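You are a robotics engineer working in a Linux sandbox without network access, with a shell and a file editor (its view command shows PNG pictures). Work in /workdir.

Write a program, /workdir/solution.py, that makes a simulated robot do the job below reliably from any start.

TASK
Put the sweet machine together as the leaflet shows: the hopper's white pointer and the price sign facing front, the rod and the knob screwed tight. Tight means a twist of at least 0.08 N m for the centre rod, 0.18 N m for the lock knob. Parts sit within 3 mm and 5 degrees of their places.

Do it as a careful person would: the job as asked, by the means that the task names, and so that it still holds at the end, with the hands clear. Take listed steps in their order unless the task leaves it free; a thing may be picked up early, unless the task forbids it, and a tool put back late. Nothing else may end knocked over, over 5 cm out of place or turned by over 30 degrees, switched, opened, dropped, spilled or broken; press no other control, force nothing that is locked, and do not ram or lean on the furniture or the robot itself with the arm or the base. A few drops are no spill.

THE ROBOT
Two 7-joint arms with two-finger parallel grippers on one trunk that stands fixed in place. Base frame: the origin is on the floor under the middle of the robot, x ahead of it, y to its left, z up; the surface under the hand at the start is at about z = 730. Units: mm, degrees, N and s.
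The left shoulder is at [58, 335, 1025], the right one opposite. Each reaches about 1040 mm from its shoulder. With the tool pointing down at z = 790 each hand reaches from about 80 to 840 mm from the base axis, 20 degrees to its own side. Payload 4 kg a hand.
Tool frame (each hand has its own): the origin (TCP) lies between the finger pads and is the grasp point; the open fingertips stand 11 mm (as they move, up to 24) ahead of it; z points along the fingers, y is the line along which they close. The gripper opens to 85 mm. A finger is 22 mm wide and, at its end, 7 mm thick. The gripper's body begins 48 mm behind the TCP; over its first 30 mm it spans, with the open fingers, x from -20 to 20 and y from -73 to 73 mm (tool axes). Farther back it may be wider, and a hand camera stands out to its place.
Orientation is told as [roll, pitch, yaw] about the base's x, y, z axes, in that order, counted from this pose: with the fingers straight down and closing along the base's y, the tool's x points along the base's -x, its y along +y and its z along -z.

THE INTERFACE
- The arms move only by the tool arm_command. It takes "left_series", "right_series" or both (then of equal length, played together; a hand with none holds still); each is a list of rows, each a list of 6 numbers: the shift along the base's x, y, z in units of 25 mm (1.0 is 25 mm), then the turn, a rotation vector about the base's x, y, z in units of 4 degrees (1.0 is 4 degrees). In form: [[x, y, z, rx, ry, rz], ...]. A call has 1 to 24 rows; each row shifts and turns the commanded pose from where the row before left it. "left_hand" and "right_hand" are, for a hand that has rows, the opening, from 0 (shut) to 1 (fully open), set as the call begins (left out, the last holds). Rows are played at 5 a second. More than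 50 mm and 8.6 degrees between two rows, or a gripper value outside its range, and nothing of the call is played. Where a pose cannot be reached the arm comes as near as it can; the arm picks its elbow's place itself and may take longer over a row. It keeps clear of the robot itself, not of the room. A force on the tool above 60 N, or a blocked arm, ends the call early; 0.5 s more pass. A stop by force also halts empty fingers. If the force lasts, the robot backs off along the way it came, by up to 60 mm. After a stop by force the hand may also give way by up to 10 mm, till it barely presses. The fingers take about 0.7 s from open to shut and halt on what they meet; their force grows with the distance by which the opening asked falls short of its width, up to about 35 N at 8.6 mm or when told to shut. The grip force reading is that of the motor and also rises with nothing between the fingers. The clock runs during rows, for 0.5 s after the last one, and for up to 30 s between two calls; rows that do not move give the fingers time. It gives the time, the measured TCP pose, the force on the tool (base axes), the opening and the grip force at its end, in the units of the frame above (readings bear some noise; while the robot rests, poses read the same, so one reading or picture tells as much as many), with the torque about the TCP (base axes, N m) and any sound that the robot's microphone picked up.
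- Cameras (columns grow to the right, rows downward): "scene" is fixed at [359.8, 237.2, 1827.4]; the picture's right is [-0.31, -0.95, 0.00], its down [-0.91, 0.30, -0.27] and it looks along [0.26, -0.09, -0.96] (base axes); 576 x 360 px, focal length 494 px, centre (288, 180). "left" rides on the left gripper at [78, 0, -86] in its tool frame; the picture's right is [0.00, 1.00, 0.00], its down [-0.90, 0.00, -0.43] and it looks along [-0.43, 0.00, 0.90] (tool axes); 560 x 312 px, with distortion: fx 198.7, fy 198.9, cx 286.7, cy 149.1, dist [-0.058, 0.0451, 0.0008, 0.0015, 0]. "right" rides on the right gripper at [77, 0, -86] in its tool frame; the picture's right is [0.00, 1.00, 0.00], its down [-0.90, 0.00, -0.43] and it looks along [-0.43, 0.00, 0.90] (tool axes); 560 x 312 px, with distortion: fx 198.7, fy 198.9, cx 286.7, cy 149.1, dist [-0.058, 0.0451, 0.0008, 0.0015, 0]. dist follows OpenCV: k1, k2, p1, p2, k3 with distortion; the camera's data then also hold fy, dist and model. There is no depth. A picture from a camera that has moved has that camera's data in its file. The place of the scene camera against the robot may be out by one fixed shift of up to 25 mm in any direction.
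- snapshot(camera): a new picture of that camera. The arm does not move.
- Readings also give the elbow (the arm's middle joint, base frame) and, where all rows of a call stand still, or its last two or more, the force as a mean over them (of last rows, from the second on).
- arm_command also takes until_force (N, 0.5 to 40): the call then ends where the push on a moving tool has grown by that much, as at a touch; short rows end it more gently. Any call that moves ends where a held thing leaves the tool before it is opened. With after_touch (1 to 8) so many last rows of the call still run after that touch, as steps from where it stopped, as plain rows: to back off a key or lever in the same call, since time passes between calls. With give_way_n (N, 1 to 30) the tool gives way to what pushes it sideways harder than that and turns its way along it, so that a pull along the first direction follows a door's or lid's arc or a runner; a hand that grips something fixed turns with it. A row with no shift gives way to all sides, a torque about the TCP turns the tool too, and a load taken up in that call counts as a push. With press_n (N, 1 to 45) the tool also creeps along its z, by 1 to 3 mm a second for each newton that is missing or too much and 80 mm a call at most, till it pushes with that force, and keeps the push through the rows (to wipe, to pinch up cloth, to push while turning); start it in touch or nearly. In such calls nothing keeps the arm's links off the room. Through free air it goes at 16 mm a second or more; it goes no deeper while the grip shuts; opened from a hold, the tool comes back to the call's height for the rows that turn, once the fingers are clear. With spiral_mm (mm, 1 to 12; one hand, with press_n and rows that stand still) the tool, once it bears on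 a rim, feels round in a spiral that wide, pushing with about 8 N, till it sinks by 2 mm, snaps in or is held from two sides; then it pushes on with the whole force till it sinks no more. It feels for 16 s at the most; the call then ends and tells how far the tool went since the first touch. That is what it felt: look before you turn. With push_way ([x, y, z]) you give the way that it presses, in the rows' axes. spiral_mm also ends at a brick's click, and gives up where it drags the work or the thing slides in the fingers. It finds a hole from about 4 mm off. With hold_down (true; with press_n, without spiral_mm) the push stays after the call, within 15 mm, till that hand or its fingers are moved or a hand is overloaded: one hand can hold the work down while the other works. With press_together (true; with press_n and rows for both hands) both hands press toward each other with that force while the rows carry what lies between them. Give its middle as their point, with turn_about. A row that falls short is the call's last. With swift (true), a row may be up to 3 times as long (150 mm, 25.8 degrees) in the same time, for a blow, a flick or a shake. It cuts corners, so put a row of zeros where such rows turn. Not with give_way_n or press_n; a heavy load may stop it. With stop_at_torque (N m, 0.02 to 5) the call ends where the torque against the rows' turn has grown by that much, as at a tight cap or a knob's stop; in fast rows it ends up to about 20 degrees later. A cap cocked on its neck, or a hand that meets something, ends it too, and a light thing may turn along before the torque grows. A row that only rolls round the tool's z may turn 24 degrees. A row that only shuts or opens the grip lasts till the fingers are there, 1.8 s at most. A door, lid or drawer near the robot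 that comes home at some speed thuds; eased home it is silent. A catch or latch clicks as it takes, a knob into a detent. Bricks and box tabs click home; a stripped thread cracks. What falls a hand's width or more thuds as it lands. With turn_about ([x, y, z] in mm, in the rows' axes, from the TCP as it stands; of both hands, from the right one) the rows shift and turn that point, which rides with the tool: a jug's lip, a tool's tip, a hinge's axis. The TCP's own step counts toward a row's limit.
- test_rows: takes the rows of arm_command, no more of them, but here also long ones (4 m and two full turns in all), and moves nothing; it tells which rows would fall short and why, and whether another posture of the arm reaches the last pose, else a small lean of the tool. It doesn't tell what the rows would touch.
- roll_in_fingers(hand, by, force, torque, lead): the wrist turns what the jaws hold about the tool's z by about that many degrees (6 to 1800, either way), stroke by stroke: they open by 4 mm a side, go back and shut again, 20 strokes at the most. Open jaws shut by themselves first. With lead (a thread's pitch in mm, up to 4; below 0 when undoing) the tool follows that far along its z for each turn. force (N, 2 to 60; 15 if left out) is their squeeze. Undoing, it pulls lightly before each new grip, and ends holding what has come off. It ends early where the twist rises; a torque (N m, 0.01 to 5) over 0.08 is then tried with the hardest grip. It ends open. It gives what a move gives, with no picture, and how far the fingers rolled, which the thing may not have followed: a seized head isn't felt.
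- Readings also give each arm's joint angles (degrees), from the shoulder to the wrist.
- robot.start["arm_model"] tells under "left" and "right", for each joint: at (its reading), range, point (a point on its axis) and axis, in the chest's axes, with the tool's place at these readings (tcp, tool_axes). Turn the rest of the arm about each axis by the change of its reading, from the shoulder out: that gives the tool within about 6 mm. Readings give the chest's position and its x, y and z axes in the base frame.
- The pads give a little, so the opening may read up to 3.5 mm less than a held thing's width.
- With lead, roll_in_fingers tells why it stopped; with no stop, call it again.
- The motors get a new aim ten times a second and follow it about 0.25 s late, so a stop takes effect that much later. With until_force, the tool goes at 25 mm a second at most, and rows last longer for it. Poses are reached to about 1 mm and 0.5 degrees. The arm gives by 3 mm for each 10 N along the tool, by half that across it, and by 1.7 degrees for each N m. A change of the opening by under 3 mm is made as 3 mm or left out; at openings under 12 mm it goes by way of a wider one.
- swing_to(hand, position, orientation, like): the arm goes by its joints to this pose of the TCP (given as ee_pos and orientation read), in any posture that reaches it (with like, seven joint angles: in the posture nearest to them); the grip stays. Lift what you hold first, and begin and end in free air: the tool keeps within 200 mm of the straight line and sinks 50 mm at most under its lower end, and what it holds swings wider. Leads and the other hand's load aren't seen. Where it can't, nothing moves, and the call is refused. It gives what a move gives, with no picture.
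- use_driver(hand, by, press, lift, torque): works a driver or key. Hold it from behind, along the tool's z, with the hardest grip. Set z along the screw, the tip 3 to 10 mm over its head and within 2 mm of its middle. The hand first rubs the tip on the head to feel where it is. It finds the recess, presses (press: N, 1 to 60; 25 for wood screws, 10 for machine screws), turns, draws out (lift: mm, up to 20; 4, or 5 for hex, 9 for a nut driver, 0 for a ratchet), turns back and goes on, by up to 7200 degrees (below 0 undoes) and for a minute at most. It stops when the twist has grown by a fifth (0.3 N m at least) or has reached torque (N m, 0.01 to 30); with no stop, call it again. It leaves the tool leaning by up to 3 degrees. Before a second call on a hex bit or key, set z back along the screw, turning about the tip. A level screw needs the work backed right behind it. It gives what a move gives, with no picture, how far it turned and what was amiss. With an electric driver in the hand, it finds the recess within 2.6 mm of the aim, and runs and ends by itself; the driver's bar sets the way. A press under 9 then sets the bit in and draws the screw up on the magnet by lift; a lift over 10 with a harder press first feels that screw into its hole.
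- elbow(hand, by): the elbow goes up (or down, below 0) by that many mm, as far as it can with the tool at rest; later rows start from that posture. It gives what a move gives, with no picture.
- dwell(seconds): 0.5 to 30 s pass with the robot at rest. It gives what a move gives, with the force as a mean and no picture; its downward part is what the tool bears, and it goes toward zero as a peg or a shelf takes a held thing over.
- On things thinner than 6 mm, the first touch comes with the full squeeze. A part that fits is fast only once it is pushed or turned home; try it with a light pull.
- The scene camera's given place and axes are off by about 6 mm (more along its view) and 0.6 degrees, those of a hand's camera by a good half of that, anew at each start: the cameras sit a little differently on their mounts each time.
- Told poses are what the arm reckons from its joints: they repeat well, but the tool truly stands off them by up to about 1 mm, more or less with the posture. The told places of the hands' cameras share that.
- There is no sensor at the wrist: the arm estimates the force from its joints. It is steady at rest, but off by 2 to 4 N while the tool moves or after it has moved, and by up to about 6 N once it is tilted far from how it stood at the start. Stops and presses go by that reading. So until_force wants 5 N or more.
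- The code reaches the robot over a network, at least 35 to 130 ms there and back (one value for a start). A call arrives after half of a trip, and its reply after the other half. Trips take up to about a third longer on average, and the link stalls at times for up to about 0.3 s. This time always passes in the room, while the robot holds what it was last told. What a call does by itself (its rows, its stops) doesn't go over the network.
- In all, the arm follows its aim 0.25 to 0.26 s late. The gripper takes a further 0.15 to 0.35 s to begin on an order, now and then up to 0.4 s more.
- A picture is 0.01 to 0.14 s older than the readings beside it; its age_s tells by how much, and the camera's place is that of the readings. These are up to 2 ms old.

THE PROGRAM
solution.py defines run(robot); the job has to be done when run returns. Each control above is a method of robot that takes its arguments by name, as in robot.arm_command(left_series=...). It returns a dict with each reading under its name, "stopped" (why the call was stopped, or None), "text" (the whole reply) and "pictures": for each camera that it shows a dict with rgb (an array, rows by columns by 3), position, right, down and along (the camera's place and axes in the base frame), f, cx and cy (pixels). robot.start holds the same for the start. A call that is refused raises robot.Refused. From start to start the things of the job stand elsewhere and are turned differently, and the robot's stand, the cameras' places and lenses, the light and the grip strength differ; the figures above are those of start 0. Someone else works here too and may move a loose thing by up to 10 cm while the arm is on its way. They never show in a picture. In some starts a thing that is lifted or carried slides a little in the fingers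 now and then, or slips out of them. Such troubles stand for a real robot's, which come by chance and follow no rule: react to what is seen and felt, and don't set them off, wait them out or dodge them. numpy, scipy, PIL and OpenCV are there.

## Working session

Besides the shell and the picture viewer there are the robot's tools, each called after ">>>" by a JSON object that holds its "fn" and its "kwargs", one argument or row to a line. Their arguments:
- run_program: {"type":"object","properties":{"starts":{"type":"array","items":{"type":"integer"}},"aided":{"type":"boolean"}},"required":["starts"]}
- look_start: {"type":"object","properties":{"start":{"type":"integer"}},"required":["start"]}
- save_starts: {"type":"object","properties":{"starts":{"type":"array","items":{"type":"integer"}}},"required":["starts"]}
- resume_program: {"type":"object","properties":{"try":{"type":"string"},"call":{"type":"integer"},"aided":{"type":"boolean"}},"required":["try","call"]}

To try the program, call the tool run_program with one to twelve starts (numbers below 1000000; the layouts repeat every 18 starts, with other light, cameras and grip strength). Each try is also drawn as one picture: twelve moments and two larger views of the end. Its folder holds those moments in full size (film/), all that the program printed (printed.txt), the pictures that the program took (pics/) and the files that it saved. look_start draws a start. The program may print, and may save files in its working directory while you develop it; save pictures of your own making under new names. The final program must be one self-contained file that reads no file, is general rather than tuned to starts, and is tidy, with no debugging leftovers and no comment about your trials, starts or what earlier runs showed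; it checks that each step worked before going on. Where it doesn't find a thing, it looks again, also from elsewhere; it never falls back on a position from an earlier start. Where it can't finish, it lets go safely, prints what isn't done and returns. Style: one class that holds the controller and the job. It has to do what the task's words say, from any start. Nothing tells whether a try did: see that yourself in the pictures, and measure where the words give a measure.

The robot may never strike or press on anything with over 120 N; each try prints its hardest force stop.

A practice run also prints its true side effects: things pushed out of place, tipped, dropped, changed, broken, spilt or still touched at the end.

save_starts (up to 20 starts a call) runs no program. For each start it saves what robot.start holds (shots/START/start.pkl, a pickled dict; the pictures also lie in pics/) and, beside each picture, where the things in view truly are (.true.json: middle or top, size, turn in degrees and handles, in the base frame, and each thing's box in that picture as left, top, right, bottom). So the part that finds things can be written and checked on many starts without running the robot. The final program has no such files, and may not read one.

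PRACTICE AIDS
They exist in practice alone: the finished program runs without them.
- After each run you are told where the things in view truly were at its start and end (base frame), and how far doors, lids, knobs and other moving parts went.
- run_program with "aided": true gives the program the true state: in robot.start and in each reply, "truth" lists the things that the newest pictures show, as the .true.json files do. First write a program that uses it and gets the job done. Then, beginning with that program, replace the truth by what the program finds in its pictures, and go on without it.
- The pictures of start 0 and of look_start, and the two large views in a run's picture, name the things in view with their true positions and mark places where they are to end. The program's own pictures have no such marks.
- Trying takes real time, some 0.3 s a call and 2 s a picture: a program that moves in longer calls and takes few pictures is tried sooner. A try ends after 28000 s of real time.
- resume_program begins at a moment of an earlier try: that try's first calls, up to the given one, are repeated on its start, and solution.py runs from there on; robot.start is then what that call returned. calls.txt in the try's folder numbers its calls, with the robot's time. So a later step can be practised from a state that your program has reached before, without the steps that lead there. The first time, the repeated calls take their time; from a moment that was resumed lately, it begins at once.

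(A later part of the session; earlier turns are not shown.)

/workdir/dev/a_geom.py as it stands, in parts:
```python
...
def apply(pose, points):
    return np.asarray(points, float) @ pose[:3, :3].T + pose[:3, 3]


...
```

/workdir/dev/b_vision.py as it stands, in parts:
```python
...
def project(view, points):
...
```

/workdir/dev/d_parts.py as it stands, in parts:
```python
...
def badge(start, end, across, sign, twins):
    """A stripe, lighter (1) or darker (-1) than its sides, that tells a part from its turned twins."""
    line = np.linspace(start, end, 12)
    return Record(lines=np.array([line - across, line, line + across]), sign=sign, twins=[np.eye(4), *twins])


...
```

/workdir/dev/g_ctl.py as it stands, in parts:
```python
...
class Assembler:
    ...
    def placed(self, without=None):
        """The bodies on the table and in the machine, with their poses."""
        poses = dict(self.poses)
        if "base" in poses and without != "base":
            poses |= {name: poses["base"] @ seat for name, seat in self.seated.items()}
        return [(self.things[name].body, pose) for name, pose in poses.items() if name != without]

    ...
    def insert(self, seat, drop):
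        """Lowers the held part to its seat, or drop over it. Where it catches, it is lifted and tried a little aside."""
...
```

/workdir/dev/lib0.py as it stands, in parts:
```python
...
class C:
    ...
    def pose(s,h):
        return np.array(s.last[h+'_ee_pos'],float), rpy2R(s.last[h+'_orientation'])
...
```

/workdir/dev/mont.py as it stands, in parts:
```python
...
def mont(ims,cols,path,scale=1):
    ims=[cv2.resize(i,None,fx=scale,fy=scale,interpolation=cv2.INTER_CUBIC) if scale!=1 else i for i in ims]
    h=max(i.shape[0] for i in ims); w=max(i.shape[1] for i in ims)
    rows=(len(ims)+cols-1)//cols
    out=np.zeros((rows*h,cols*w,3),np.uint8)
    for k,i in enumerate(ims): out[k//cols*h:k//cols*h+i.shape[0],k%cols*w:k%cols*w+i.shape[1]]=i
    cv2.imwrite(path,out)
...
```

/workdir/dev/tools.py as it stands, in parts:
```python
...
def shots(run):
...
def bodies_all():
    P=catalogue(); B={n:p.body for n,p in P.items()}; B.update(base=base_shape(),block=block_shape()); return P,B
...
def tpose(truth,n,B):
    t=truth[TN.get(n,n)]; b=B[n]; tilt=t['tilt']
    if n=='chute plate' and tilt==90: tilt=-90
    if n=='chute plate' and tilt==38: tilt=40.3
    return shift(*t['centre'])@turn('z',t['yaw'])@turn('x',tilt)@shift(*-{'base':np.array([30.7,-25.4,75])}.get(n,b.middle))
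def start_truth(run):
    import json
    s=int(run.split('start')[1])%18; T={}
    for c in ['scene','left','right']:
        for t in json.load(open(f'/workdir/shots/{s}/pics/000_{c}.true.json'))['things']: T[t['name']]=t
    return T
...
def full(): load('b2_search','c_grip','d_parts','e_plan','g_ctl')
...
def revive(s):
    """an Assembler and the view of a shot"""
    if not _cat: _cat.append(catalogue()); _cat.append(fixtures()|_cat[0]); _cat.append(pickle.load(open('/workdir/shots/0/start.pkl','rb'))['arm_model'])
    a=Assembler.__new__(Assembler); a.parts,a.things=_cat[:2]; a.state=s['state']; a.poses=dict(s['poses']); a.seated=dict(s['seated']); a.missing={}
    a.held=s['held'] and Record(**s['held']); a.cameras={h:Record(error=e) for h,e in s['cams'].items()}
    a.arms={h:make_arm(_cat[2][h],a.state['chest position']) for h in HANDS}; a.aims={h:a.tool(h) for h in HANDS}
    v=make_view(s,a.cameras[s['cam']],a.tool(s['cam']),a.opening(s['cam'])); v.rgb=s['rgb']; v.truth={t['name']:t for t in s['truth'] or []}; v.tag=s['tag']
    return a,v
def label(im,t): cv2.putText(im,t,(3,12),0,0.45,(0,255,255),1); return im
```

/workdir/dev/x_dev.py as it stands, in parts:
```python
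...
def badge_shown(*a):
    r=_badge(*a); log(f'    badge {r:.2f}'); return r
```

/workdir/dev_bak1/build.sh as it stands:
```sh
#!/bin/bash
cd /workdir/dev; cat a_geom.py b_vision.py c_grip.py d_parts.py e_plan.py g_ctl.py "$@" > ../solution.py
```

```bash
cd /workdir && export OMP_NUM_THREADS=1; for r in 021_start10000 021_start13010 021_start11009 021_start12001 021_start11014 021_start12008 019_start9 019_start1; do echo "== $r $(grep -m1 'CAND price' runs/$r/log.txt | cut -c18-130) $(grep -m1 -B5 'DECIDE price' runs/$r/log.txt | grep -E 'badge|DECIDE price' | tr -s ' \n' ' ' | cut -c1-130)"; done; cat > tmp/t.py <<'EOF'
import sys,time; sys.path.insert(0,'dev'); import tools; tools.full(); from tools import *
P,B=bodies_all(); ims=[]
for run in ('021_start10000','021_start13010'):
    S=shots(run); T=start_truth(run); n='price sign'; pose=tpose(T,n,B)
    idx=[i for i,s in enumerate(S) if n in s['tag'] and 'look_round' in s['tag']][:3]
    for i in idx:
        a,v=revive(S[i]); px=project(v,apply(pose,B[n].corners)); lo=np.maximum(px.min(0)-12,0).astype(int); hi=(px.max(0)+12).astype(int)
        im=(255*(v.rgb[lo[1]:hi[1],lo[0]:hi[0],::-1]/255.)**0.75).astype(np.uint8); ims.append(label(cv2.resize(im,None,fx=300/max(im.shape),fy=300/max(im.shape),interpolation=cv2.INTER_CUBIC),str(i)))
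        print(run,i,[round(badge_shown([v],P[n],pose@t,a.placed(n)),2) for t in P[n].badge.twins])
mont(ims,3,'tmp/m.png')
EOF
python tmp/t.py
```

```text
== 021_start10000  [(0.38, [548, -303, 767], 0), (0.36, [697, -687, 731], 90), (0.36, [697, -687, 731], 90), (0.34, [690, -682, 731  badge -0.02 badge 0.00 badge -0.05 badge 0.00 DECIDE price sign True err [1.2, -0.8, 0.1] dyaw -180 tilt 180/0 
== 021_start13010  [(0.27, [528, -412, 768], 0), (0.25, [636, -737, 731], 90), (0.25, [636, -738, 731], 90), (0.24, [629, -743, 731  badge -0.02 badge -0.05 badge 0.00 badge 0.00 DECIDE price sign True err [-0.5, -0.9, 0.2] dyaw 179 tilt 180/0 
== 021_start11009  [(0.54, [436, -464, 767], 0), (0.1, [699, 713, 731], 90), (0.1, [699, 713, 731], 90), (0.1, [696, -280, 732], 90  badge -0.01 badge -0.05 badge 0.00 badge 0.00 DECIDE price sign True err [0.2, -0.2, 0.1] dyaw 1 tilt 180/0 
== 021_start12001  [(0.32, [536, -414, 768], 0), (0.31, [636, -736, 731], 90), (0.31, [636, -736, 731], 90), (0.29, [630, -741, 731  badge -0.01 badge -0.04 badge 0.00 badge 0.00 DECIDE price sign True err [0.6, 0.1, 0.2] dyaw 180 tilt 180/0 
== 021_start11014  [(0.36, [575, -462, 767], 0), (0.27, [636, -734, 731], 90), (0.27, [636, -734, 731], 90), (0.26, [629, -739, 731  badge 0.00 badge -0.05 badge 0.00 badge 0.00 DECIDE price sign True err [-0.2, -0.6, -0.2] dyaw 1 tilt 0/0 
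== 021_start12008  [(0.39, [453, -297, 767], 0), (0.29, [588, -637, 731], 90), (0.24, [588, -639, 731], 90), (0.22, [622, -688, 731  badge 0.00 badge -0.05 badge 0.00 badge 0.00 DECIDE price sign True err [-0.2, 0.2, 0.0] dyaw -1 tilt 0/0 
== 019_start9  [(0.5, [651, -293, 768], 0), (0.28, [725, -639, 731], 90), (0.26, [724, -658, 731], 90), (0.25, [723, -658, 731]  badge 0.00 badge -0.05 badge 0.00 badge 0.00 DECIDE price sign True err [0.0, 0.5, -0.1] dyaw 0 tilt 0/0 
== 019_start1  [(0.44, [538, -447, 767], 0), (0.27, [626, -738, 731], 90), (0.27, [627, -738, 731], 90), (0.25, [636, -745, 731  badge 0.00 badge 0.00 badge 0.00 badge -0.05 DECIDE price sign True err [0.2, -0.4, -0.1] dyaw 1 tilt 0/0 
021_start10000 35 [np.float64(-0.01), 0.0, 0.0, 0.0]
021_start10000 36 [0.0, np.float64(-0.05), 0.0, 0.0]
021_start10000 37 [0.0, np.float64(-0.03), 0.0, 0.0]
021_start13010 38 [np.float64(-0.01), 0.0, 0.0, 0.0]
021_start13010 39 [0.0, np.float64(-0.05), 0.0, 0.0]
021_start13010 40 [0.0, np.float64(-0.01), 0.0, 0.0]
```

View /workdir/tmp/m.png

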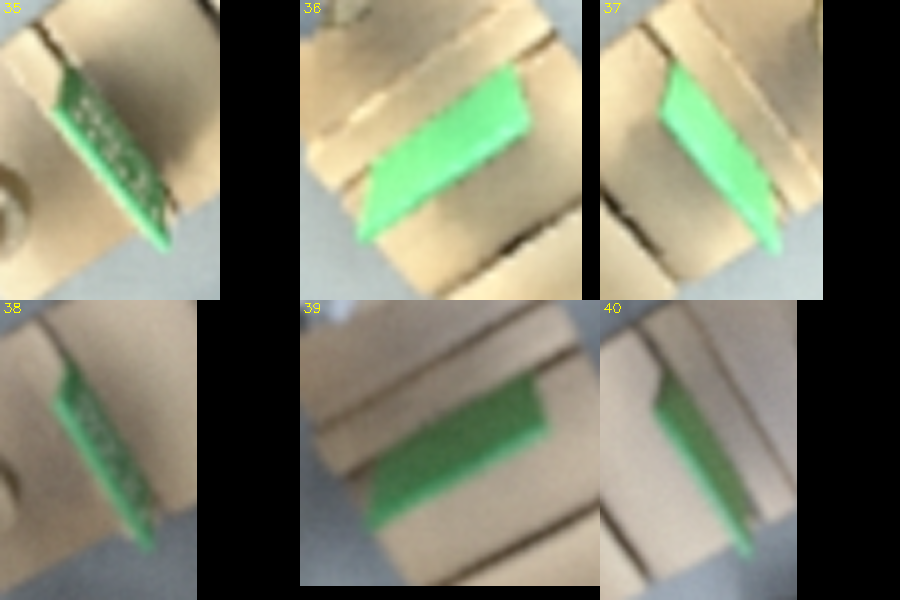

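```bash
cd /workdir; ls; ls dev; wc -l dev/*.py; cat dev/build.sh; cat dev/a_geom.py
```

```text
dev
dev_bak1
dev_bak2
pics
runs
shots
solution.py
start0
tmp
a_geom.py
b2_search.py
b_vision.py
build.sh
bundle.py
bundle2.py
c_grip.py
crop.py
d_parts.py
e1.py
e2.py
e3.py
e4.py
e5.py
e_plan.py
g_ctl.py
kin.py
lib0.py
lib1.py
mont.py
shapefit.py
tools.py
x_dev.py
x_drop.py
x_phys.py
x_run.py
   244 dev/a_geom.py
   247 dev/b2_search.py
   146 dev/b_vision.py
   100 dev/bundle.py
    29 dev/bundle2.py
    30 dev/c_grip.py
    12 dev/crop.py
   229 dev/d_parts.py
    21 dev/e1.py
    24 dev/e2.py
    12 dev/e3.py
    38 dev/e4.py
    18 dev/e5.py
   305 dev/e_plan.py
   809 dev/g_ctl.py
    29 dev/kin.py
    44 dev/lib0.py
    45 dev/lib1.py
    21 dev/mont.py
    83 dev/shapefit.py
    82 dev/tools.py
    85 dev/x_dev.py
    40 dev/x_drop.py
   132 dev/x_phys.py
     5 dev/x_run.py
  2830 total
#!/bin/bash
cd /workdir/dev; cat a_geom.py b_vision.py b2_search.py c_grip.py d_parts.py e_plan.py g_ctl.py "$@" > ../solution.py
"""Assembles the sweet machine of the leaflet with two arms and their hand cameras.

Lengths are in mm, angles in degrees. A pose is a 4 x 4 matrix.
"""
import contextlib
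import functools
import itertools
from types import SimpleNamespace as Record

import cv2
import numpy as np
from scipy.ndimage import gaussian_filter
from scipy.spatial.distance import cdist
from scipy.spatial.transform import Rotation

# ---------------------------------------------------------------- poses

UP = np.array([0.0, 0.0, 1.0])
TABLE = 730.0


def shift(x=0.0, y=0.0, z=0.0):
    pose = np.eye(4)
    pose[:3, 3] = x, y, z
    return pose


def turn(axis, angle):
    i, j = {"x": (1, 2), "y": (2, 0), "z": (0, 1)}[axis]
    c, s = np.cos(np.radians(angle)), np.sin(np.radians(angle))
    pose = np.eye(4)
    pose[i, i], pose[i, j], pose[j, i], pose[j, j] = c, -s, s, c
    return pose


def about(point, angle):
    """A turn about the upright line through the point."""
    return shift(*point) @ turn("z", angle) @ shift(*-point)


def twist(step):
    """The pose of a shift and a rotation vector."""
    pose = shift(*step[:3])
    pose[:3, :3] = cv2.Rodrigues(np.radians(np.asarray(step[3:6], float)))[0]
    return pose


def inverse(pose):
    back = np.eye(4)
    back[:3, :3] = pose[:3, :3].T
    back[:3, 3] = -pose[:3, :3].T @ pose[:3, 3]
    return back


def apply(pose, points):
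    return np.asarray(points, float) @ pose[:3, :3].T + pose[:3, 3]


def difference(start, end):
    """Shift and rotation vector, in the outer axes, from one pose to another."""
    rotation = Rotation.from_matrix(end[:3, :3] @ start[:3, :3].T)
    return np.r_[end[:3, 3] - start[:3, 3], rotation.as_rotvec(degrees=True)]


def heading(vector):
    return np.degrees(np.arctan2(vector[1], vector[0]))


def upright(pose):
    """The pose, set straight on the table."""
    return shift(*pose[:2, 3], TABLE) @ turn("z", heading(pose[:2, 0]))


def wrap(angle, period=360.0):
    return (angle + period / 2) % period - period / 2


def norm(vector):
    return np.linalg.norm(vector, axis=-1)


def unit(vector):
    vector = np.asarray(vector, float)
    return vector / np.maximum(norm(vector), 1e-9)[..., None]


DOWN = turn("y", 180)

# ---------------------------------------------------------------- shapes


def segment(start, end, spacing=2.0):
    """Points on a straight edge, and the edge's direction at each."""
    span = np.subtract(end, start)
    count = max(1, round(norm(span) / spacing))
    return start + np.outer((np.arange(count) + 0.5) / count, span), np.tile(unit(span), (count, 1))


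def circle(radius, z, axis=(0.0, 0.0), count=None):
    angles = np.linspace(0, 2 * np.pi, count or max(12, round(np.pi * radius)), endpoint=False)
    c, s = np.cos(angles), np.sin(angles)
    return np.c_[axis[0] + radius * c, axis[1] + radius * s, z + 0 * c], np.c_[-s, c, 0 * c]


def joined(edges):
    return tuple(np.vstack([np.zeros((0, 3)), *(edge[k] for edge in edges)]) for k in (0, 1))


def half_planes(outline):
    outline = np.array(outline, float)
    sides = np.roll(outline, -1, 0) - outline
    normals = unit(sides[:, ::-1] * [1, -1])
    offsets = (normals * outline).sum(1)
    sign = np.sign(offsets - normals @ outline.mean(0))
    return outline, normals * sign[:, None], offsets * sign


def prism(outline, low, high, frame=np.eye(4)):
    """A convex outline in x and y, drawn out along z."""
    outline, normals, offsets = half_planes(outline)
    normals = np.vstack([np.c_[normals, np.zeros(len(normals))], UP, -UP]) @ frame[:3, :3].T
    offsets = np.r_[offsets, high, -low] + normals @ frame[:3, 3]
    foot, top = (apply(frame, np.c_[outline, np.full(len(outline), z)]) for z in (low, high))
    lines = [*zip(foot, np.roll(foot, 1, 0)), *zip(top, np.roll(top, 1, 0)), *zip(foot, top)]
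    return Record(axis=None, normals=normals, offsets=offsets, lines=lines, corners=np.vstack([foot, top]),
                  pieces=[np.vstack([foot, top])])


def box(x0, x1, y0, y1, z0, z1, frame=np.eye(4)):
    return prism([(x0, y0), (x1, y0), (x1, y1), (x0, y1)], min(z0, z1), max(z0, z1), frame)


def lathe(outline, axis=(0.0, 0.0)):
    """A convex outline in radius and z, turned about an upright axis."""
    outline, normals, offsets = half_planes(outline)
    outer = (outline[:, 0] > 0) | (np.roll(outline[:, 0], -1) > 0)
    rims = np.array([circle(radius, z, axis, 16)[0] for radius, z in outline])
    sectors = [rims[:, [k - 1, k]] for k in range(16)] if outline[:, 0].min() > 25 else [rims]
    return Record(axis=np.array(axis, float), outline=outline, sides=normals, normals=normals[outer],
                  offsets=offsets[outer], corners=rims.reshape(-1, 3), pieces=[piece.reshape(-1, 3) for piece in sectors])


def tube(inner, outer, low, high, axis=(0.0, 0.0)):
    return lathe([(inner, low), (outer, low), (outer, high), (inner, high)], axis)


def distance(solids, points):
    """How far the points lie outside the solids at least; below 0 inside."""
    flat = np.asarray(points, np.float32).reshape(-1, 3).T
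    nearest = np.full(flat.shape[1], np.inf, np.float32)
    for solid in solids:
        place = flat
        if solid.axis is not None:
            place = np.stack([np.hypot(flat[0] - solid.axis[0], flat[1] - solid.axis[1]), flat[2]])
        np.minimum(nearest, (solid.normals @ place - solid.offsets[:, None]).max(0), out=nearest)
    return nearest.reshape(np.shape(points)[:-1])


def edges_of(solids, spacing):
    """Points on the outer edges of the united solids, and the edges' directions."""
    edges = []
    for solid in solids:
        if solid.axis is None:
            edges += [segment(a, b, spacing) for a, b in solid.lines]
        else:
            edges += [circle(radius, z, solid.axis, max(12, round(2 * np.pi * radius / spacing)))
                      for radius, z in solid.outline if radius > 0]
    points, tangents = joined(edges)
    across = unit(np.cross(tangents, np.where(np.abs(tangents[:, 2:]) > 0.9, [1.0, 0, 0], UP)))
    angles = np.radians(np.arange(16) * 22.5 + 11)[:, None, None]
    around = points + 0.3 * (np.cos(angles) * across + np.sin(angles) * np.cross(tangents, across))
    outer = (distance(solids, around) < 0).sum(0) <= 6
    return points[outer], tangents[outer]


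def contours_of(body, eye):
    """Points where a sight line grazes the round faces, and the contours' directions."""
    edges = []
    if body.belly:
        centre, radii = body.belly
        far = (eye - centre) / radii
        across = unit(np.cross(far, UP))
        plane = np.array([across, np.cross(unit(far), across), UP])
        ring, tangents = circle(np.sqrt(max(1 - 1 / (far @ far), 0)), 0, count=150)
        points = centre + (far / (far @ far) + ring @ plane) * radii
        near = distance(body.solids, points) < 1.5
        return points[near], unit(tangents @ plane * radii)[near]
    for solid in body.solids:
        if solid.axis is None:
            continue
        offset = eye[:2] - solid.axis
        for a, b, normal in zip(solid.outline, np.roll(solid.outline, -1, 0), solid.sides):
            if normal[0] < 0.3:
                continue
            cosine = (a[0] - normal[1] / normal[0] * (eye[2] - a[1])) / max(norm(offset), 1e-6)
            for side in (-1, 1) if abs(cosine) < 0.95 else ():
                frame = shift(*solid.axis) @ turn("z", heading(offset) + side * np.degrees(np.arccos(cosine)))
                edges.append(segment(*apply(frame, [(a[0], 0, a[1]), (b[0], 0, b[1])])))
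    return joined(edges)


def shape(solids, tint="grey", marks=(), spacing=2.0, seen=None, belly=None, clarity=1.0):
    """A body. marks are further edges that show on it, seen the solids that can hide something from a camera.

    belly is the centre and the radii of an ellipsoid that gives the body's contour; clarity tells how well
    its edges stand out.
    """
    corners = np.vstack([solid.corners for solid in solids])
    points, tangents = joined([edges_of(solids, spacing), *marks])
    low, high = corners.min(0), corners.max(0)
    return Record(solids=solids, seen=seen or solids, tint=tint, points=points, tangents=tangents, belly=belly,
                  clarity=clarity, corners=corners, low=low, high=high, middle=(low + high) / 2)


def clearance(body, pose, other, where, enough=20.0):
    """The gap between two bodies, up to enough."""
    gap = enough
    for a, b, between in ((body, other, inverse(where) @ pose), (other, body, inverse(pose) @ where)):
        points = apply(between, a.points)
        points = points[((points > b.low - gap) & (points < b.high + gap)).all(1)]
        if len(points):
            gap = min(gap, distance(b.solids, points).min())
    return gap


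def hidden(body, pose, points, eye, margin=-0.15):
    """Which of the points the body hides from the eye."""
    back = inverse(pose)
    points, eye = apply(back, points), apply(back, eye)
    ways = unit(eye - points) + 1e-9
    pad = max(margin, 0.0)
    a, b = (body.low - pad - points) / ways, (body.high + pad - points) / ways
    enter = np.maximum(np.minimum(a, b).max(1), 0.5)
    leave = np.minimum(np.maximum(a, b).min(1), norm(eye - points))
    covered = np.zeros(len(points), bool)
    active = np.flatnonzero(enter < leave)
    while len(active):
        gap = distance(body.seen, points[active] + ways[active] * enter[active, None]) - margin
        covered[active] = gap < 0
        enter[active] += np.maximum(gap, 1.2)
        active = active[(gap >= 0) & (enter[active] < leave[active])]
    return covered
```

```bash
cd /workdir; cat dev/b_vision.py
```

```text
# ---------------------------------------------------------------- seeing


def make_view(picture, camera, tool, opening):
    """A hand's picture with its told camera pose; camera holds the mount's correction."""
    axes = np.column_stack([picture["right"], picture["down"], picture["along"]])
    told = shift(*picture["position"])
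    told[:3, :3] = Rotation.from_matrix(axes).as_matrix()
    smooth = cv2.GaussianBlur(np.float32(picture["rgb"]), (0, 0), 0.6)
    grain = np.median(norm(cv2.Sobel(np.sqrt(smooth + 4), cv2.CV_32F, 1, 0, scale=2)))
    return Record(told=told, camera=camera, smooth=smooth, grain=grain,
                  focal=np.array([picture["f"], picture.get("fy", picture["f"])]),
                  centre=np.array([picture["cx"], picture["cy"]]) - 0.5,
                  lens=np.array(picture.get("dist", np.zeros(5)), float), tool=tool,
                  gripper=gripper_shape(round(opening)))


def eye_of(view):
    return view.told @ twist(view.camera.error)


def project(view, points):
    local = apply(inverse(eye_of(view)), points)
    depth = np.maximum(local[..., 2], 1e-3)
    x, y = np.clip(local[..., 0] / depth, -3, 3), np.clip(local[..., 1] / depth, -3, 3)
    k1, k2, p1, p2, k3 = view.lens
    r2 = x * x + y * y
    radial = 1 + r2 * (k1 + r2 * (k2 + r2 * k3))
    u = x * radial + 2 * p1 * x * y + p2 * (r2 + 2 * x * x)
    v = y * radial + p1 * (r2 + 2 * y * y) + 2 * p2 * x * y
    return np.stack([u, v], -1) * view.focal * (1 + view.camera.error[6] / 100) + view.centre


def in_frame(view, pixels, border=3):
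    rows, columns = view.smooth.shape[:2]
    return ((pixels >= border) & (pixels < [columns - 1 - border, rows - 1 - border])).all(-1)


def sample(image, pixels):
    pixels = np.asarray(pixels, np.float32)
    if pixels.ndim == 2:
        return sample(image, pixels[:, None])[:, 0]
    return cv2.remap(image, pixels, None, cv2.INTER_LINEAR, borderMode=cv2.BORDER_REPLICATE)


def in_sight(view, points, body, pose, blockers):
    """The numbers of those points on the body that the view shows."""
    keep = np.flatnonzero(in_frame(view, project(view, points)))
    covers = [(body, pose, -0.15), (view.gripper, view.tool, 1.5)] + [(other, where, 0.3) for other, where in blockers]
    for other, where, margin in covers:
        if len(keep):
            keep = keep[~hidden(other, where, points[keep], eye_of(view)[:3, 3], margin)]
    return keep


def visible_edges(view, body, pose, blockers=()):
    """The body's edge points and directions, in its own frame, that the view can show."""
    eye = apply(inverse(pose), eye_of(view)[:3, 3])
    points, tangents = joined([(body.points, body.tangents), contours_of(body, eye)])
    keep = np.flatnonzero(np.abs((unit(points - eye) * tangents).sum(1)) < 0.96)
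    keep = keep[in_sight(view, apply(pose, points[keep]), body, pose, blockers)]
    return points[keep], tangents[keep]


def badge_shown(views, part, pose, blockers):
    """Above 0 if the part's badge stands out from both its sides at this pose, below 0 if not, 0 if out of sight."""
    lines = apply(pose, part.badge.lines)
    total, weight = 0.0, 0.3
    for view in views:
        shown = functools.reduce(np.intersect1d, (in_sight(view, line, part.body, pose, blockers) for line in lines))
        pixels = project(view, lines[:, shown])
        if len(shown) < 4:
            continue
        along = unit(pixels[1, -1] - pixels[1, 0])
        width = abs((pixels[2, 0] - pixels[0, 0]) @ (along[::-1] * [1, -1]))
        ridges = []
        for nudge in (-0.2, -0.1, 0, 0.1, 0.2):
            light = sample(view.smooth, pixels + nudge * (pixels[2] - pixels[0]))[..., 0].mean(1) + 5
            ridges.append((part.badge.sign * np.log(light[1] / light[::2])).min())
        trust = np.clip((width - 2) / 4, 0, 1) * len(shown) / lines.shape[1]
        total, weight = total + trust * np.clip(max(ridges) - 0.08, -0.08, 0.2), weight + trust
    return total / weight


def edge_profiles(view, points, tangents, reach):
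    """Where the edge points fall in the view, their normals there and the contrast along these."""
    pixels = project(view, points)
    along = project(view, points + tangents * 0.5) - pixels
    length = norm(along)
    along = unit(along)
    normals = along[:, ::-1] * [1, -1]
    steps = np.arange(-reach - 0.5, reach + 0.51, 0.5)
    lines = pixels[:, None] + steps[:, None] * normals[:, None]
    colours = sum(sample(view.smooth, lines + side * along[:, None]) for side in (-1, 0, 1)) / 3
    contrast = norm(colours[:, 2:] - colours[:, :-2]) * 8 / np.sqrt(colours.mean((1, 2)) + 4)[:, None]
    return pixels, normals, steps[1:-1], contrast / (view.grain + 0.5), length


def nearest_edges(steps, contrast, spread):
    """For each profile the offset to its likeliest edge, and how far that can be trusted."""
    left, middle, right = contrast[:, :-2], contrast[:, 1:-1], contrast[:, 2:]
    peak = (middle > left) & (middle >= right)
    offsets = steps[1:-1] + 0.25 * (right - left) / np.where(peak, 2 * middle - left - right, np.inf)
    strength = np.clip((middle - 0.9) / 3, 0, 1) * (middle / (contrast.max(1, keepdims=True) + 1e-6)) ** 0.7
    chance = peak * strength * np.exp(-0.5 * (offsets / spread) ** 2)
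    total = chance.sum(1)
    return (chance * offsets).sum(1) / (total + 1e-9), np.minimum(total, 1.0)


def fit(sightings, place, prior, spreads, doubtful=False):
    """Moves bodies, and cameras if wanted, till their edges meet those in the views.

    sightings lists (view, body, blockers). place(x) gives a pose for each of them and may set camera errors;
    prior is how far each x is expected to lie from 0. Gives x and the share of the edges met, which with
    doubtful is marked down where few edges are in sight.
    """
    prior = np.asarray(prior, float)
    x, shown = np.zeros(len(prior)), None
    for number, spread in enumerate(spreads):
        poses = place(x)
        if number % 3 == 0:
            shown = [visible_edges(view, body, pose, blockers)
                     for (view, body, blockers), pose in zip(sightings, poses)]
        used = [i for i, (points, _) in enumerate(shown) if len(points)]
        if not used:
            return x, 0.0
        found = []
        for i in used:
            pixels, normals, steps, contrast, length = edge_profiles(
                sightings[i][0], apply(poses[i], shown[i][0]), shown[i][1] @ poses[i][:3, :3].T,
                np.ceil(2.5 * spread))
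            offsets, trust = nearest_edges(steps, contrast, spread)
            length = np.minimum(length, 1.0)
            found.append((pixels, normals, offsets, trust, length, trust * length * 40 / (trust @ length + 40)))
        pixels, normals, offsets, trust, length, weights = (np.concatenate(column) for column in zip(*found))
        slopes = []
        for nudge in np.eye(len(x)) * 0.02:
            moved = place(x + nudge)
            there = np.vstack([project(sightings[i][0], apply(moved[i], shown[i][0])) for i in used])
            slopes.append(((there - pixels) * normals).sum(1) / 0.02)
        weighted = np.array(slopes) * weights
        normal = weighted @ np.transpose(slopes) + np.diag(prior ** -2)
        x = x + np.linalg.solve(normal, weighted @ offsets - x / prior ** 2) * (1.4 if spread > 1 else 1.1)
    place(x)
    few = 0.04 * len(sightings[0][1].points)
    return x, float(trust @ length / (length.sum() + few * doubtful))
```

```bash
cd /workdir; cat dev/b2_search.py dev/c_grip.py
```

```text
# ---------------------------------------------------------------- searching the table

WORKTOP = np.array([[150.0, -750.0], [1140.0, 750.0]])
RESTING = (5, 5, 0.5, 0.6, 0.6, 7)
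PERCHED = (5, 5, 3, 4, 4, 7)


def tint_of(colours, tint, valid):
    """How well each colour agrees with the tint, given that most of the valid ones are the table's grey.

    A shady thing is grey, but looks dark as long as it stands.
    """
    grey = np.median(colours[valid], 0) + 1
    balance = np.median(colours[valid] / (colours[valid].mean(-1, keepdims=True) + 1), 0) + 1e-3
    r, g, b = np.moveaxis(colours / balance / (colours.max(-1, keepdims=True) + 15), -1, 0)
    hues = dict(red=r - np.maximum(g, b), yellow=np.minimum(r, g) - b, blue=(b - r) * 0.6, green=g - np.maximum(r, b))
    if tint in hues:
        return np.clip((hues[tint] - 0.05) / 0.13, 0, 1)
    plain = np.clip((0.24 - np.max(list(hues.values()), 0)) / 0.1, 0, 1)
    light = np.where(valid, colours.mean(-1), grey.mean())
    ratio = (light + 1) / (cv2.medianBlur(light.astype(np.uint8), 51) + 1.0)
    shades = dict(dark=(0.85 - ratio) / 0.2, shady=(0.85 - ratio) / 0.2,
                  white=np.maximum(ratio - 1, light / 255 - 0.85) / 0.12)
    return plain * np.clip(shades.get(tint, 1.0), 0, 1)


def shadow(sheet, solids, pose):
    """The cells of the sheet that the solids cover, as seen from its camera."""
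    mask = np.zeros(sheet.size[::-1], np.uint8)
    for corners in (piece for solid in solids for piece in solid.pieces):
        rays = apply(pose, corners) - sheet.eye
        cells = (sheet.eye + rays * (TABLE - sheet.eye[2]) / np.minimum(rays[:, 2:], -5))[:, :2] - sheet.corner
        cv2.fillConvexPoly(mask, cv2.convexHull(np.int32(cells / sheet.cell * 8)), 1, shift=3)
    return mask


def lay_out(view, area, cell):
    """A sheet: the view laid on the table's plane, with its edges' directions as doubled angles."""
    size = tuple(np.int32((area[1] - area[0]) / cell))
    sheet = Record(view=view, eye=eye_of(view)[:3, 3], corner=area[0] + cell / 2, cell=cell, size=size)
    steps = [low + (np.arange(2 * count) + 0.5) * cell / 2 for low, count in zip(area[0], size)]
    places = np.stack(np.meshgrid(*steps, [TABLE]), -1)[:, :, 0]
    pixels = np.array([np.float32(project(view, row)) for row in np.array_split(places.reshape(-1, 3), 4)])
    pixels = pixels.reshape(*places.shape[:2], 2)
    colours = sample(view.smooth, pixels)
    dx, dy = (cv2.Sobel(np.sqrt(colours + 4), cv2.CV_32F, k, 1 - k, scale=2) for k in (1, 0))
    energy = (dx * dx + dy * dy).sum(2)
    edges = np.dstack([(dy * dy - dx * dx).sum(2), -(2 * dx * dy).sum(2)]) / (energy + (2 * view.grain + 1) ** 2)[..., None]
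    sheet.edges, sheet.clutter, sheet.colours = (cv2.resize(image, size, interpolation=cv2.INTER_AREA)
                                                 for image in (edges, np.float32(energy > 120), colours))
    steepness = -unit(places[::2, ::2] - sheet.eye)[..., 2]
    free = ~widened(shadow(sheet, view.gripper.seen, view.tool), 3)
    sheet.weight = np.float32(np.clip((steepness - 0.5) / 0.3, 0, 1) * in_frame(view, pixels[::2, ::2]) * free)
    return sheet


def layer(sheets, evidence, height, pad):
    """The sheets' mean evidence for a level plane at that height, with a border of pad cells."""
    total = 0.0
    for sheet, image in zip(sheets, evidence):
        scale = max((sheet.eye[2] - height) / (sheet.eye[2] - TABLE), 0.01)
        foot = (sheet.eye[:2] - sheet.corner) / sheet.cell
        total = total + cv2.warpAffine(image, np.c_[np.eye(2) * scale, foot * (1 - scale) + pad],
                                       np.add(sheet.size, 2 * pad))
    return [np.ascontiguousarray(total[..., k] / (total[..., 3] + 0.4)) for k in range(3)]


def template(body, rest):
    """Level edges of the resting body, weighted by how often they show from above, and points within it."""
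    points, tangents = apply(rest, body.points), body.tangents @ rest[:3, :3].T
    usable = np.flatnonzero((np.abs(tangents[:, 2]) < 0.92) & (points[:, 2] < TABLE + 175))
    eyes = [(0, 0), (200, 0), (-200, 0), (0, 200), (0, -200)]
    weights = np.mean([~hidden(body, rest, points[usable], [*eye, TABLE + 430]) for eye in eyes], 0) ** 2
    chosen = usable[np.searchsorted(np.cumsum(weights), (np.arange(60) + 0.5) / 60 * weights.sum())]
    inside = np.random.default_rng(0).uniform(body.low, body.high, (4000, 3))
    inside = apply(rest, inside[distance(body.solids, inside) < 0])
    return points[chosen], tangents[chosen], inside[inside[:, 2] < points[chosen, 2].max()][:20]


def proposals(sheets, evidence, body, rests, period):
    """Poses at which the body's edges and tint match the sheets best, the best first."""
    cell, (columns, rows) = sheets[0].cell, sheets[0].size
    found = []
    for rest in rests:
        points, tangents, inside = template(body, rest)
        radius = norm(np.vstack([points, inside])[:, :2]).max()
        layers, pad = {}, int(radius / cell) + 2
        span = period if abs(rest[2, 2]) > 0.99 else 360

        def shifted(point, channel):
            column, row, level = np.int32(np.round((point - TABLE * UP) / [cell, cell, 1.7 * cell])) + [pad, pad, 0]
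            if level not in layers:
                layers[level] = layer(sheets, evidence, TABLE + level * 1.7 * cell, pad)
            return layers[level][channel][row:row + rows, column:column + columns]

        for angle in np.linspace(0, span, int(np.ceil(np.radians(span) * radius / cell / 1.7)), endpoint=False):
            turned = turn("z", angle)
            tinted = np.mean([shifted(point, 2) for point in apply(turned, inside)], 0)
            met = np.zeros_like(tinted)
            for point, tangent in zip(apply(turned, points), apply(turned, tangents)):
                doubled = 2 * np.radians(heading(tangent))
                for channel, share in enumerate((np.cos(doubled), np.sin(doubled))):
                    cv2.scaleAdd(shifted(point, channel), share / len(points), met, met)
            score = met * (0.25 + tinted)
            for _ in range(2):
                _, best, _, peak = cv2.minMaxLoc(score)
                found.append((best, shift(*(sheets[0].corner + np.multiply(peak, cell))) @ turned @ rest))
                cv2.circle(score, peak, 5, 0, -1)
    kept = []
    for score, pose in sorted(found, key=lambda pair: -pair[0]):
        changes = [difference(other @ shift(*body.middle), pose @ shift(*body.middle)) for other in kept]
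        near = [change for change in changes if norm(change[:3]) < 25]
        if len(near) < 5 and all(norm(change[:3]) > 10 or norm(change[3:]) > 20 for change in near):
            kept.append(pose)
        if len(kept) == 14 or score < 0.4 * max(found, key=lambda pair: pair[0])[0]:
            break
    return kept


def moved(pose, body, step):
    """The pose, shifted and turned about the body's middle, in the outer axes."""
    middle = apply(pose, body.middle)
    return shift(*middle) @ twist(step) @ shift(*-middle) @ pose


def nearest_views(views, body, pose):
    middle = apply(pose, body.middle)
    views = [view for view in views if in_frame(view, project(view, middle), -2 * body.high[0] / 3)]
    return sorted(views, key=lambda view: norm(view.told[:3, 3] - middle))[:5]


def refine(views, body, pose, blockers, prior, spreads=(3, 2, 1.5, 1, 1, 0.8), doubtful=False):
    """The pose that fits the nearest views best, and the share of the body's edges that they show there."""
    views = nearest_views(views, body, pose)
    step, share = fit([(view, body, blockers) for view in views],
                      lambda step: [moved(pose, body, step)] * len(views), prior, spreads, doubtful)
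    return moved(pose, body, step), share


def widened(mask, cells):
    return cv2.dilate(mask, np.ones((2 * cells + 1, 2 * cells + 1))) > 0


def lying(body, tilted, height=0.0):
    """The tilted body, with its middle over the origin and its lowest corner that high over the table."""
    pose = tilted @ shift(*-body.middle)
    return shift(z=TABLE + 0.3 + height - apply(pose, body.corners)[:, 2].min()) @ pose


def perches(body, rests):
    """The rests, raised onto something or leaning on it."""
    ways = [("x", 0, 9), ("x", 0, 18)] + [(axis, side * angle, height) for axis in "xy" for side in (-1, 1)
                                          for angle, height in ((12, 0), (12, 12), (26, 0), (48, 0))]
    return [lying(body, turn(axis, angle) @ shift(*-rest[:3, 3]) @ rest, height)
            for rest in rests for axis, angle, height in ways]


def alike(pose, other):
    """Whether two poses have the same side up at the same height."""
    return norm((pose[2] - other[2]) * [1, 1, 1, 0.03]) < 0.1


def showing_through(views, body, pose, known):
    """The share of the known bodies' edges that show although the body would hide them at this pose."""
    met, count = 0.0, 25
    for (other, where), view in itertools.product(known, views):
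        if room([(body, shift(z=30) @ pose), (body, shift(z=15) @ pose)], [(other, where)], 35.0) < 35:
            points, tangents = visible_edges(view, other, where)
            behind = hidden(body, pose, apply(where, points), eye_of(view)[:3, 3])
            if behind.any():
                _, _, steps, contrast, _ = edge_profiles(
                    view, apply(where, points[behind]), tangents[behind] @ where[:3, :3].T, 3)
                met, count = met + nearest_edges(steps, contrast, 1.0)[1].sum(), count + behind.sum()
    return met / count


def search(sheets, thing, known, guesses, lost):
    """The likeliest poses of the thing, each with a score up to 1, leaving out what the known bodies explain.

    guesses are (weight, pose). A thing that was lost at a point may lie on any side, and near there on something else.
    """
    body, views, whole, unexplained = thing.body, [sheet.view for sheet in sheets], [], []
    for sheet in sheets:
        tinted = tint_of(sheet.colours, "grey" if lost is not None and body.tint == "shady" else body.tint, sheet.weight > 0)
        whole.append(np.float32(np.dstack([sheet.edges, tinted, np.ones_like(tinted)]) * sheet.weight[..., None]))
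        covered = sum(shadow(sheet, other.solids, pose) for other, pose in known) + np.zeros_like(tinted)
        unexplained.append(whole[-1] * ~widened(covered, 1)[..., None])

    def rated(weight, guess, evidence, prior):
        pose, share = refine(views, body, guess, known, prior, doubtful=True)
        within, around, area = np.zeros(4), np.zeros(2), 1
        for sheet, image, rest in zip(sheets, evidence, unexplained):
            mask = shadow(sheet, body.solids, pose)
            band = rest[..., 3] * (widened(mask, int(20 / sheet.cell)) & ~widened(mask, 2))
            within += image[mask > 0].sum(0)
            area = max(area, mask.sum())
            around += (band * sheet.clutter).sum(), band.sum()
        plain = np.clip(1.15 - 2.5 * around[0] / (around[1] + 1), 0.4, 1)
        shown = min(0.4 + 0.5 * within[3] / area, 1)
        tinted = 0.2 + 0.8 * within[2] / (within[3] + 1)
        solid = 1.0 if room([(body, pose)], known, 0.0) > -3 else 0.5
        score = weight * share / body.clarity * plain * shown * tinted * solid
        if score > 0.2:
            score *= np.clip(1.3 - 1.3 * showing_through(nearest_views(views, body, pose), body, pose, known), 0.4, 1)
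        if prior is PERCHED:
            score *= np.exp(-(norm((apply(pose, body.middle) - lost)[:2]) / 300) ** 4)
        return score, pose

    def tried(weight, rests, evidence, prior):
        return [rated(weight, guess, evidence, prior) for guess in proposals(sheets, evidence, body, rests, thing.period)]

    found = [rated(weight, guess, whole, RESTING) for weight, guess in guesses]
    found += tried(1.0, thing.rests, unexplained, RESTING)
    if lost is not None:
        found += tried(0.95, thing.tumbles, unexplained, RESTING)
        if max(score for score, _ in found) < 0.55 and np.max(sheets[0].size) < 200:
            found += tried(0.88, perches(body, thing.rests + thing.tumbles), whole, PERCHED)
    return found


def convincing(thing, found):
    """Whether the best candidate is good and has no rival that lies or stands otherwise."""
    def same(pose):
        for twin in thing.badge.twins if thing.badge else [np.eye(4)]:
            change = difference(*(there @ shift(*thing.body.middle) for there in (found[0][1] @ twin, pose)))
            if norm(change[:3]) < 8 and norm([*change[3:5], wrap(change[5], thing.period)]) < 12:
                return True
        return False

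    return bool(found) and found[0][0] > 0.47 and all(same(pose) for score, pose in found if score > 0.85 * found[0][0])


def fit_part(sightings, frames, pose, pivot, prior, starts):
    """The pose that fits best, and its share: near the given one, unless one of the starts leads to a better.

    starts are steps about the pivot. frames take a pose from the first view's reckoning to that of each view.
    """
    fits = []
    for start, spread, bonus in [(0, np.minimum(prior, 1), 0.05)] + [(start, prior, 0) for start in starts]:
        def place(step):
            return [frame @ pivot @ twist(step + start) @ inverse(pivot) @ pose for frame in frames]

        step, share = fit(sightings, place, spread, (4, 3, 2, 1.5, 1, 1, 0.8, 0.8))
        fits.append((share + bonus, place(step)[0], share))
    return max(fits, key=lambda entry: entry[0])[1:]


# ---------------------------------------------------------------- the gripper

CAMERA = np.array([77.5, 0.0, -86.0])
SIGHT = unit([-0.31, 0.0, 0.95])
LIMB = shape([tube(0, 75, -30, 350)], spacing=15.0)


def fingertip(opening):
    """How far the fingertips stand ahead of the TCP."""
    return np.sqrt(57.5 ** 2 - (opening / 2 - 5.7) ** 2) - 33.0


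@functools.lru_cache(maxsize=None)
def gripper_shape(opening):
    half, tip = opening / 2, fingertip(opening)
    knuckle = np.array([62.0, -87.0]) + (1 - opening / 85) * np.array([-6.0, 23.5])
    solids = [box(-20, 20, -22, 22, -100, -60), box(-30, 30, -38, 38, -100, -74), tube(0, 47, -360, -92),
              box(20, 95, -22, 22, -112, -70), box(30, 92, -46, 46, -172, -140), box(-67, -30, -25, 25, -127, -83)]
    for side in (-1, 1):
        plane = np.array([[0, 0, side, 0], [side, 0, 0, 0], [0, 1, 0, 0], [0, 0, 0, 1.0]])
        solids += [
            prism([(half, tip), (half + 7.5, tip), (half + 8.5, tip - 38), (half, tip - 38)], -11, 11, plane),
            prism([(half + 1, tip - 37), (half + 14, tip - 34), (half + 32, tip - 47), (half + 32, tip - 57),
                   (half + 1, tip - 51)], -14, 14, plane),
            prism([(half + 32, tip - 49), (half + 19, tip - 53), knuckle + [-30, -6], knuckle + [7, -5],
                   knuckle + [7, 3]], -14, 14, plane),
            prism([(half + 1, tip - 41), (half + 14, tip - 43), (21, -80), (6, -75)], -20, 20, plane)]
    return shape(solids, spacing=5.0, seen=solids[:2] + solids[6:])
```

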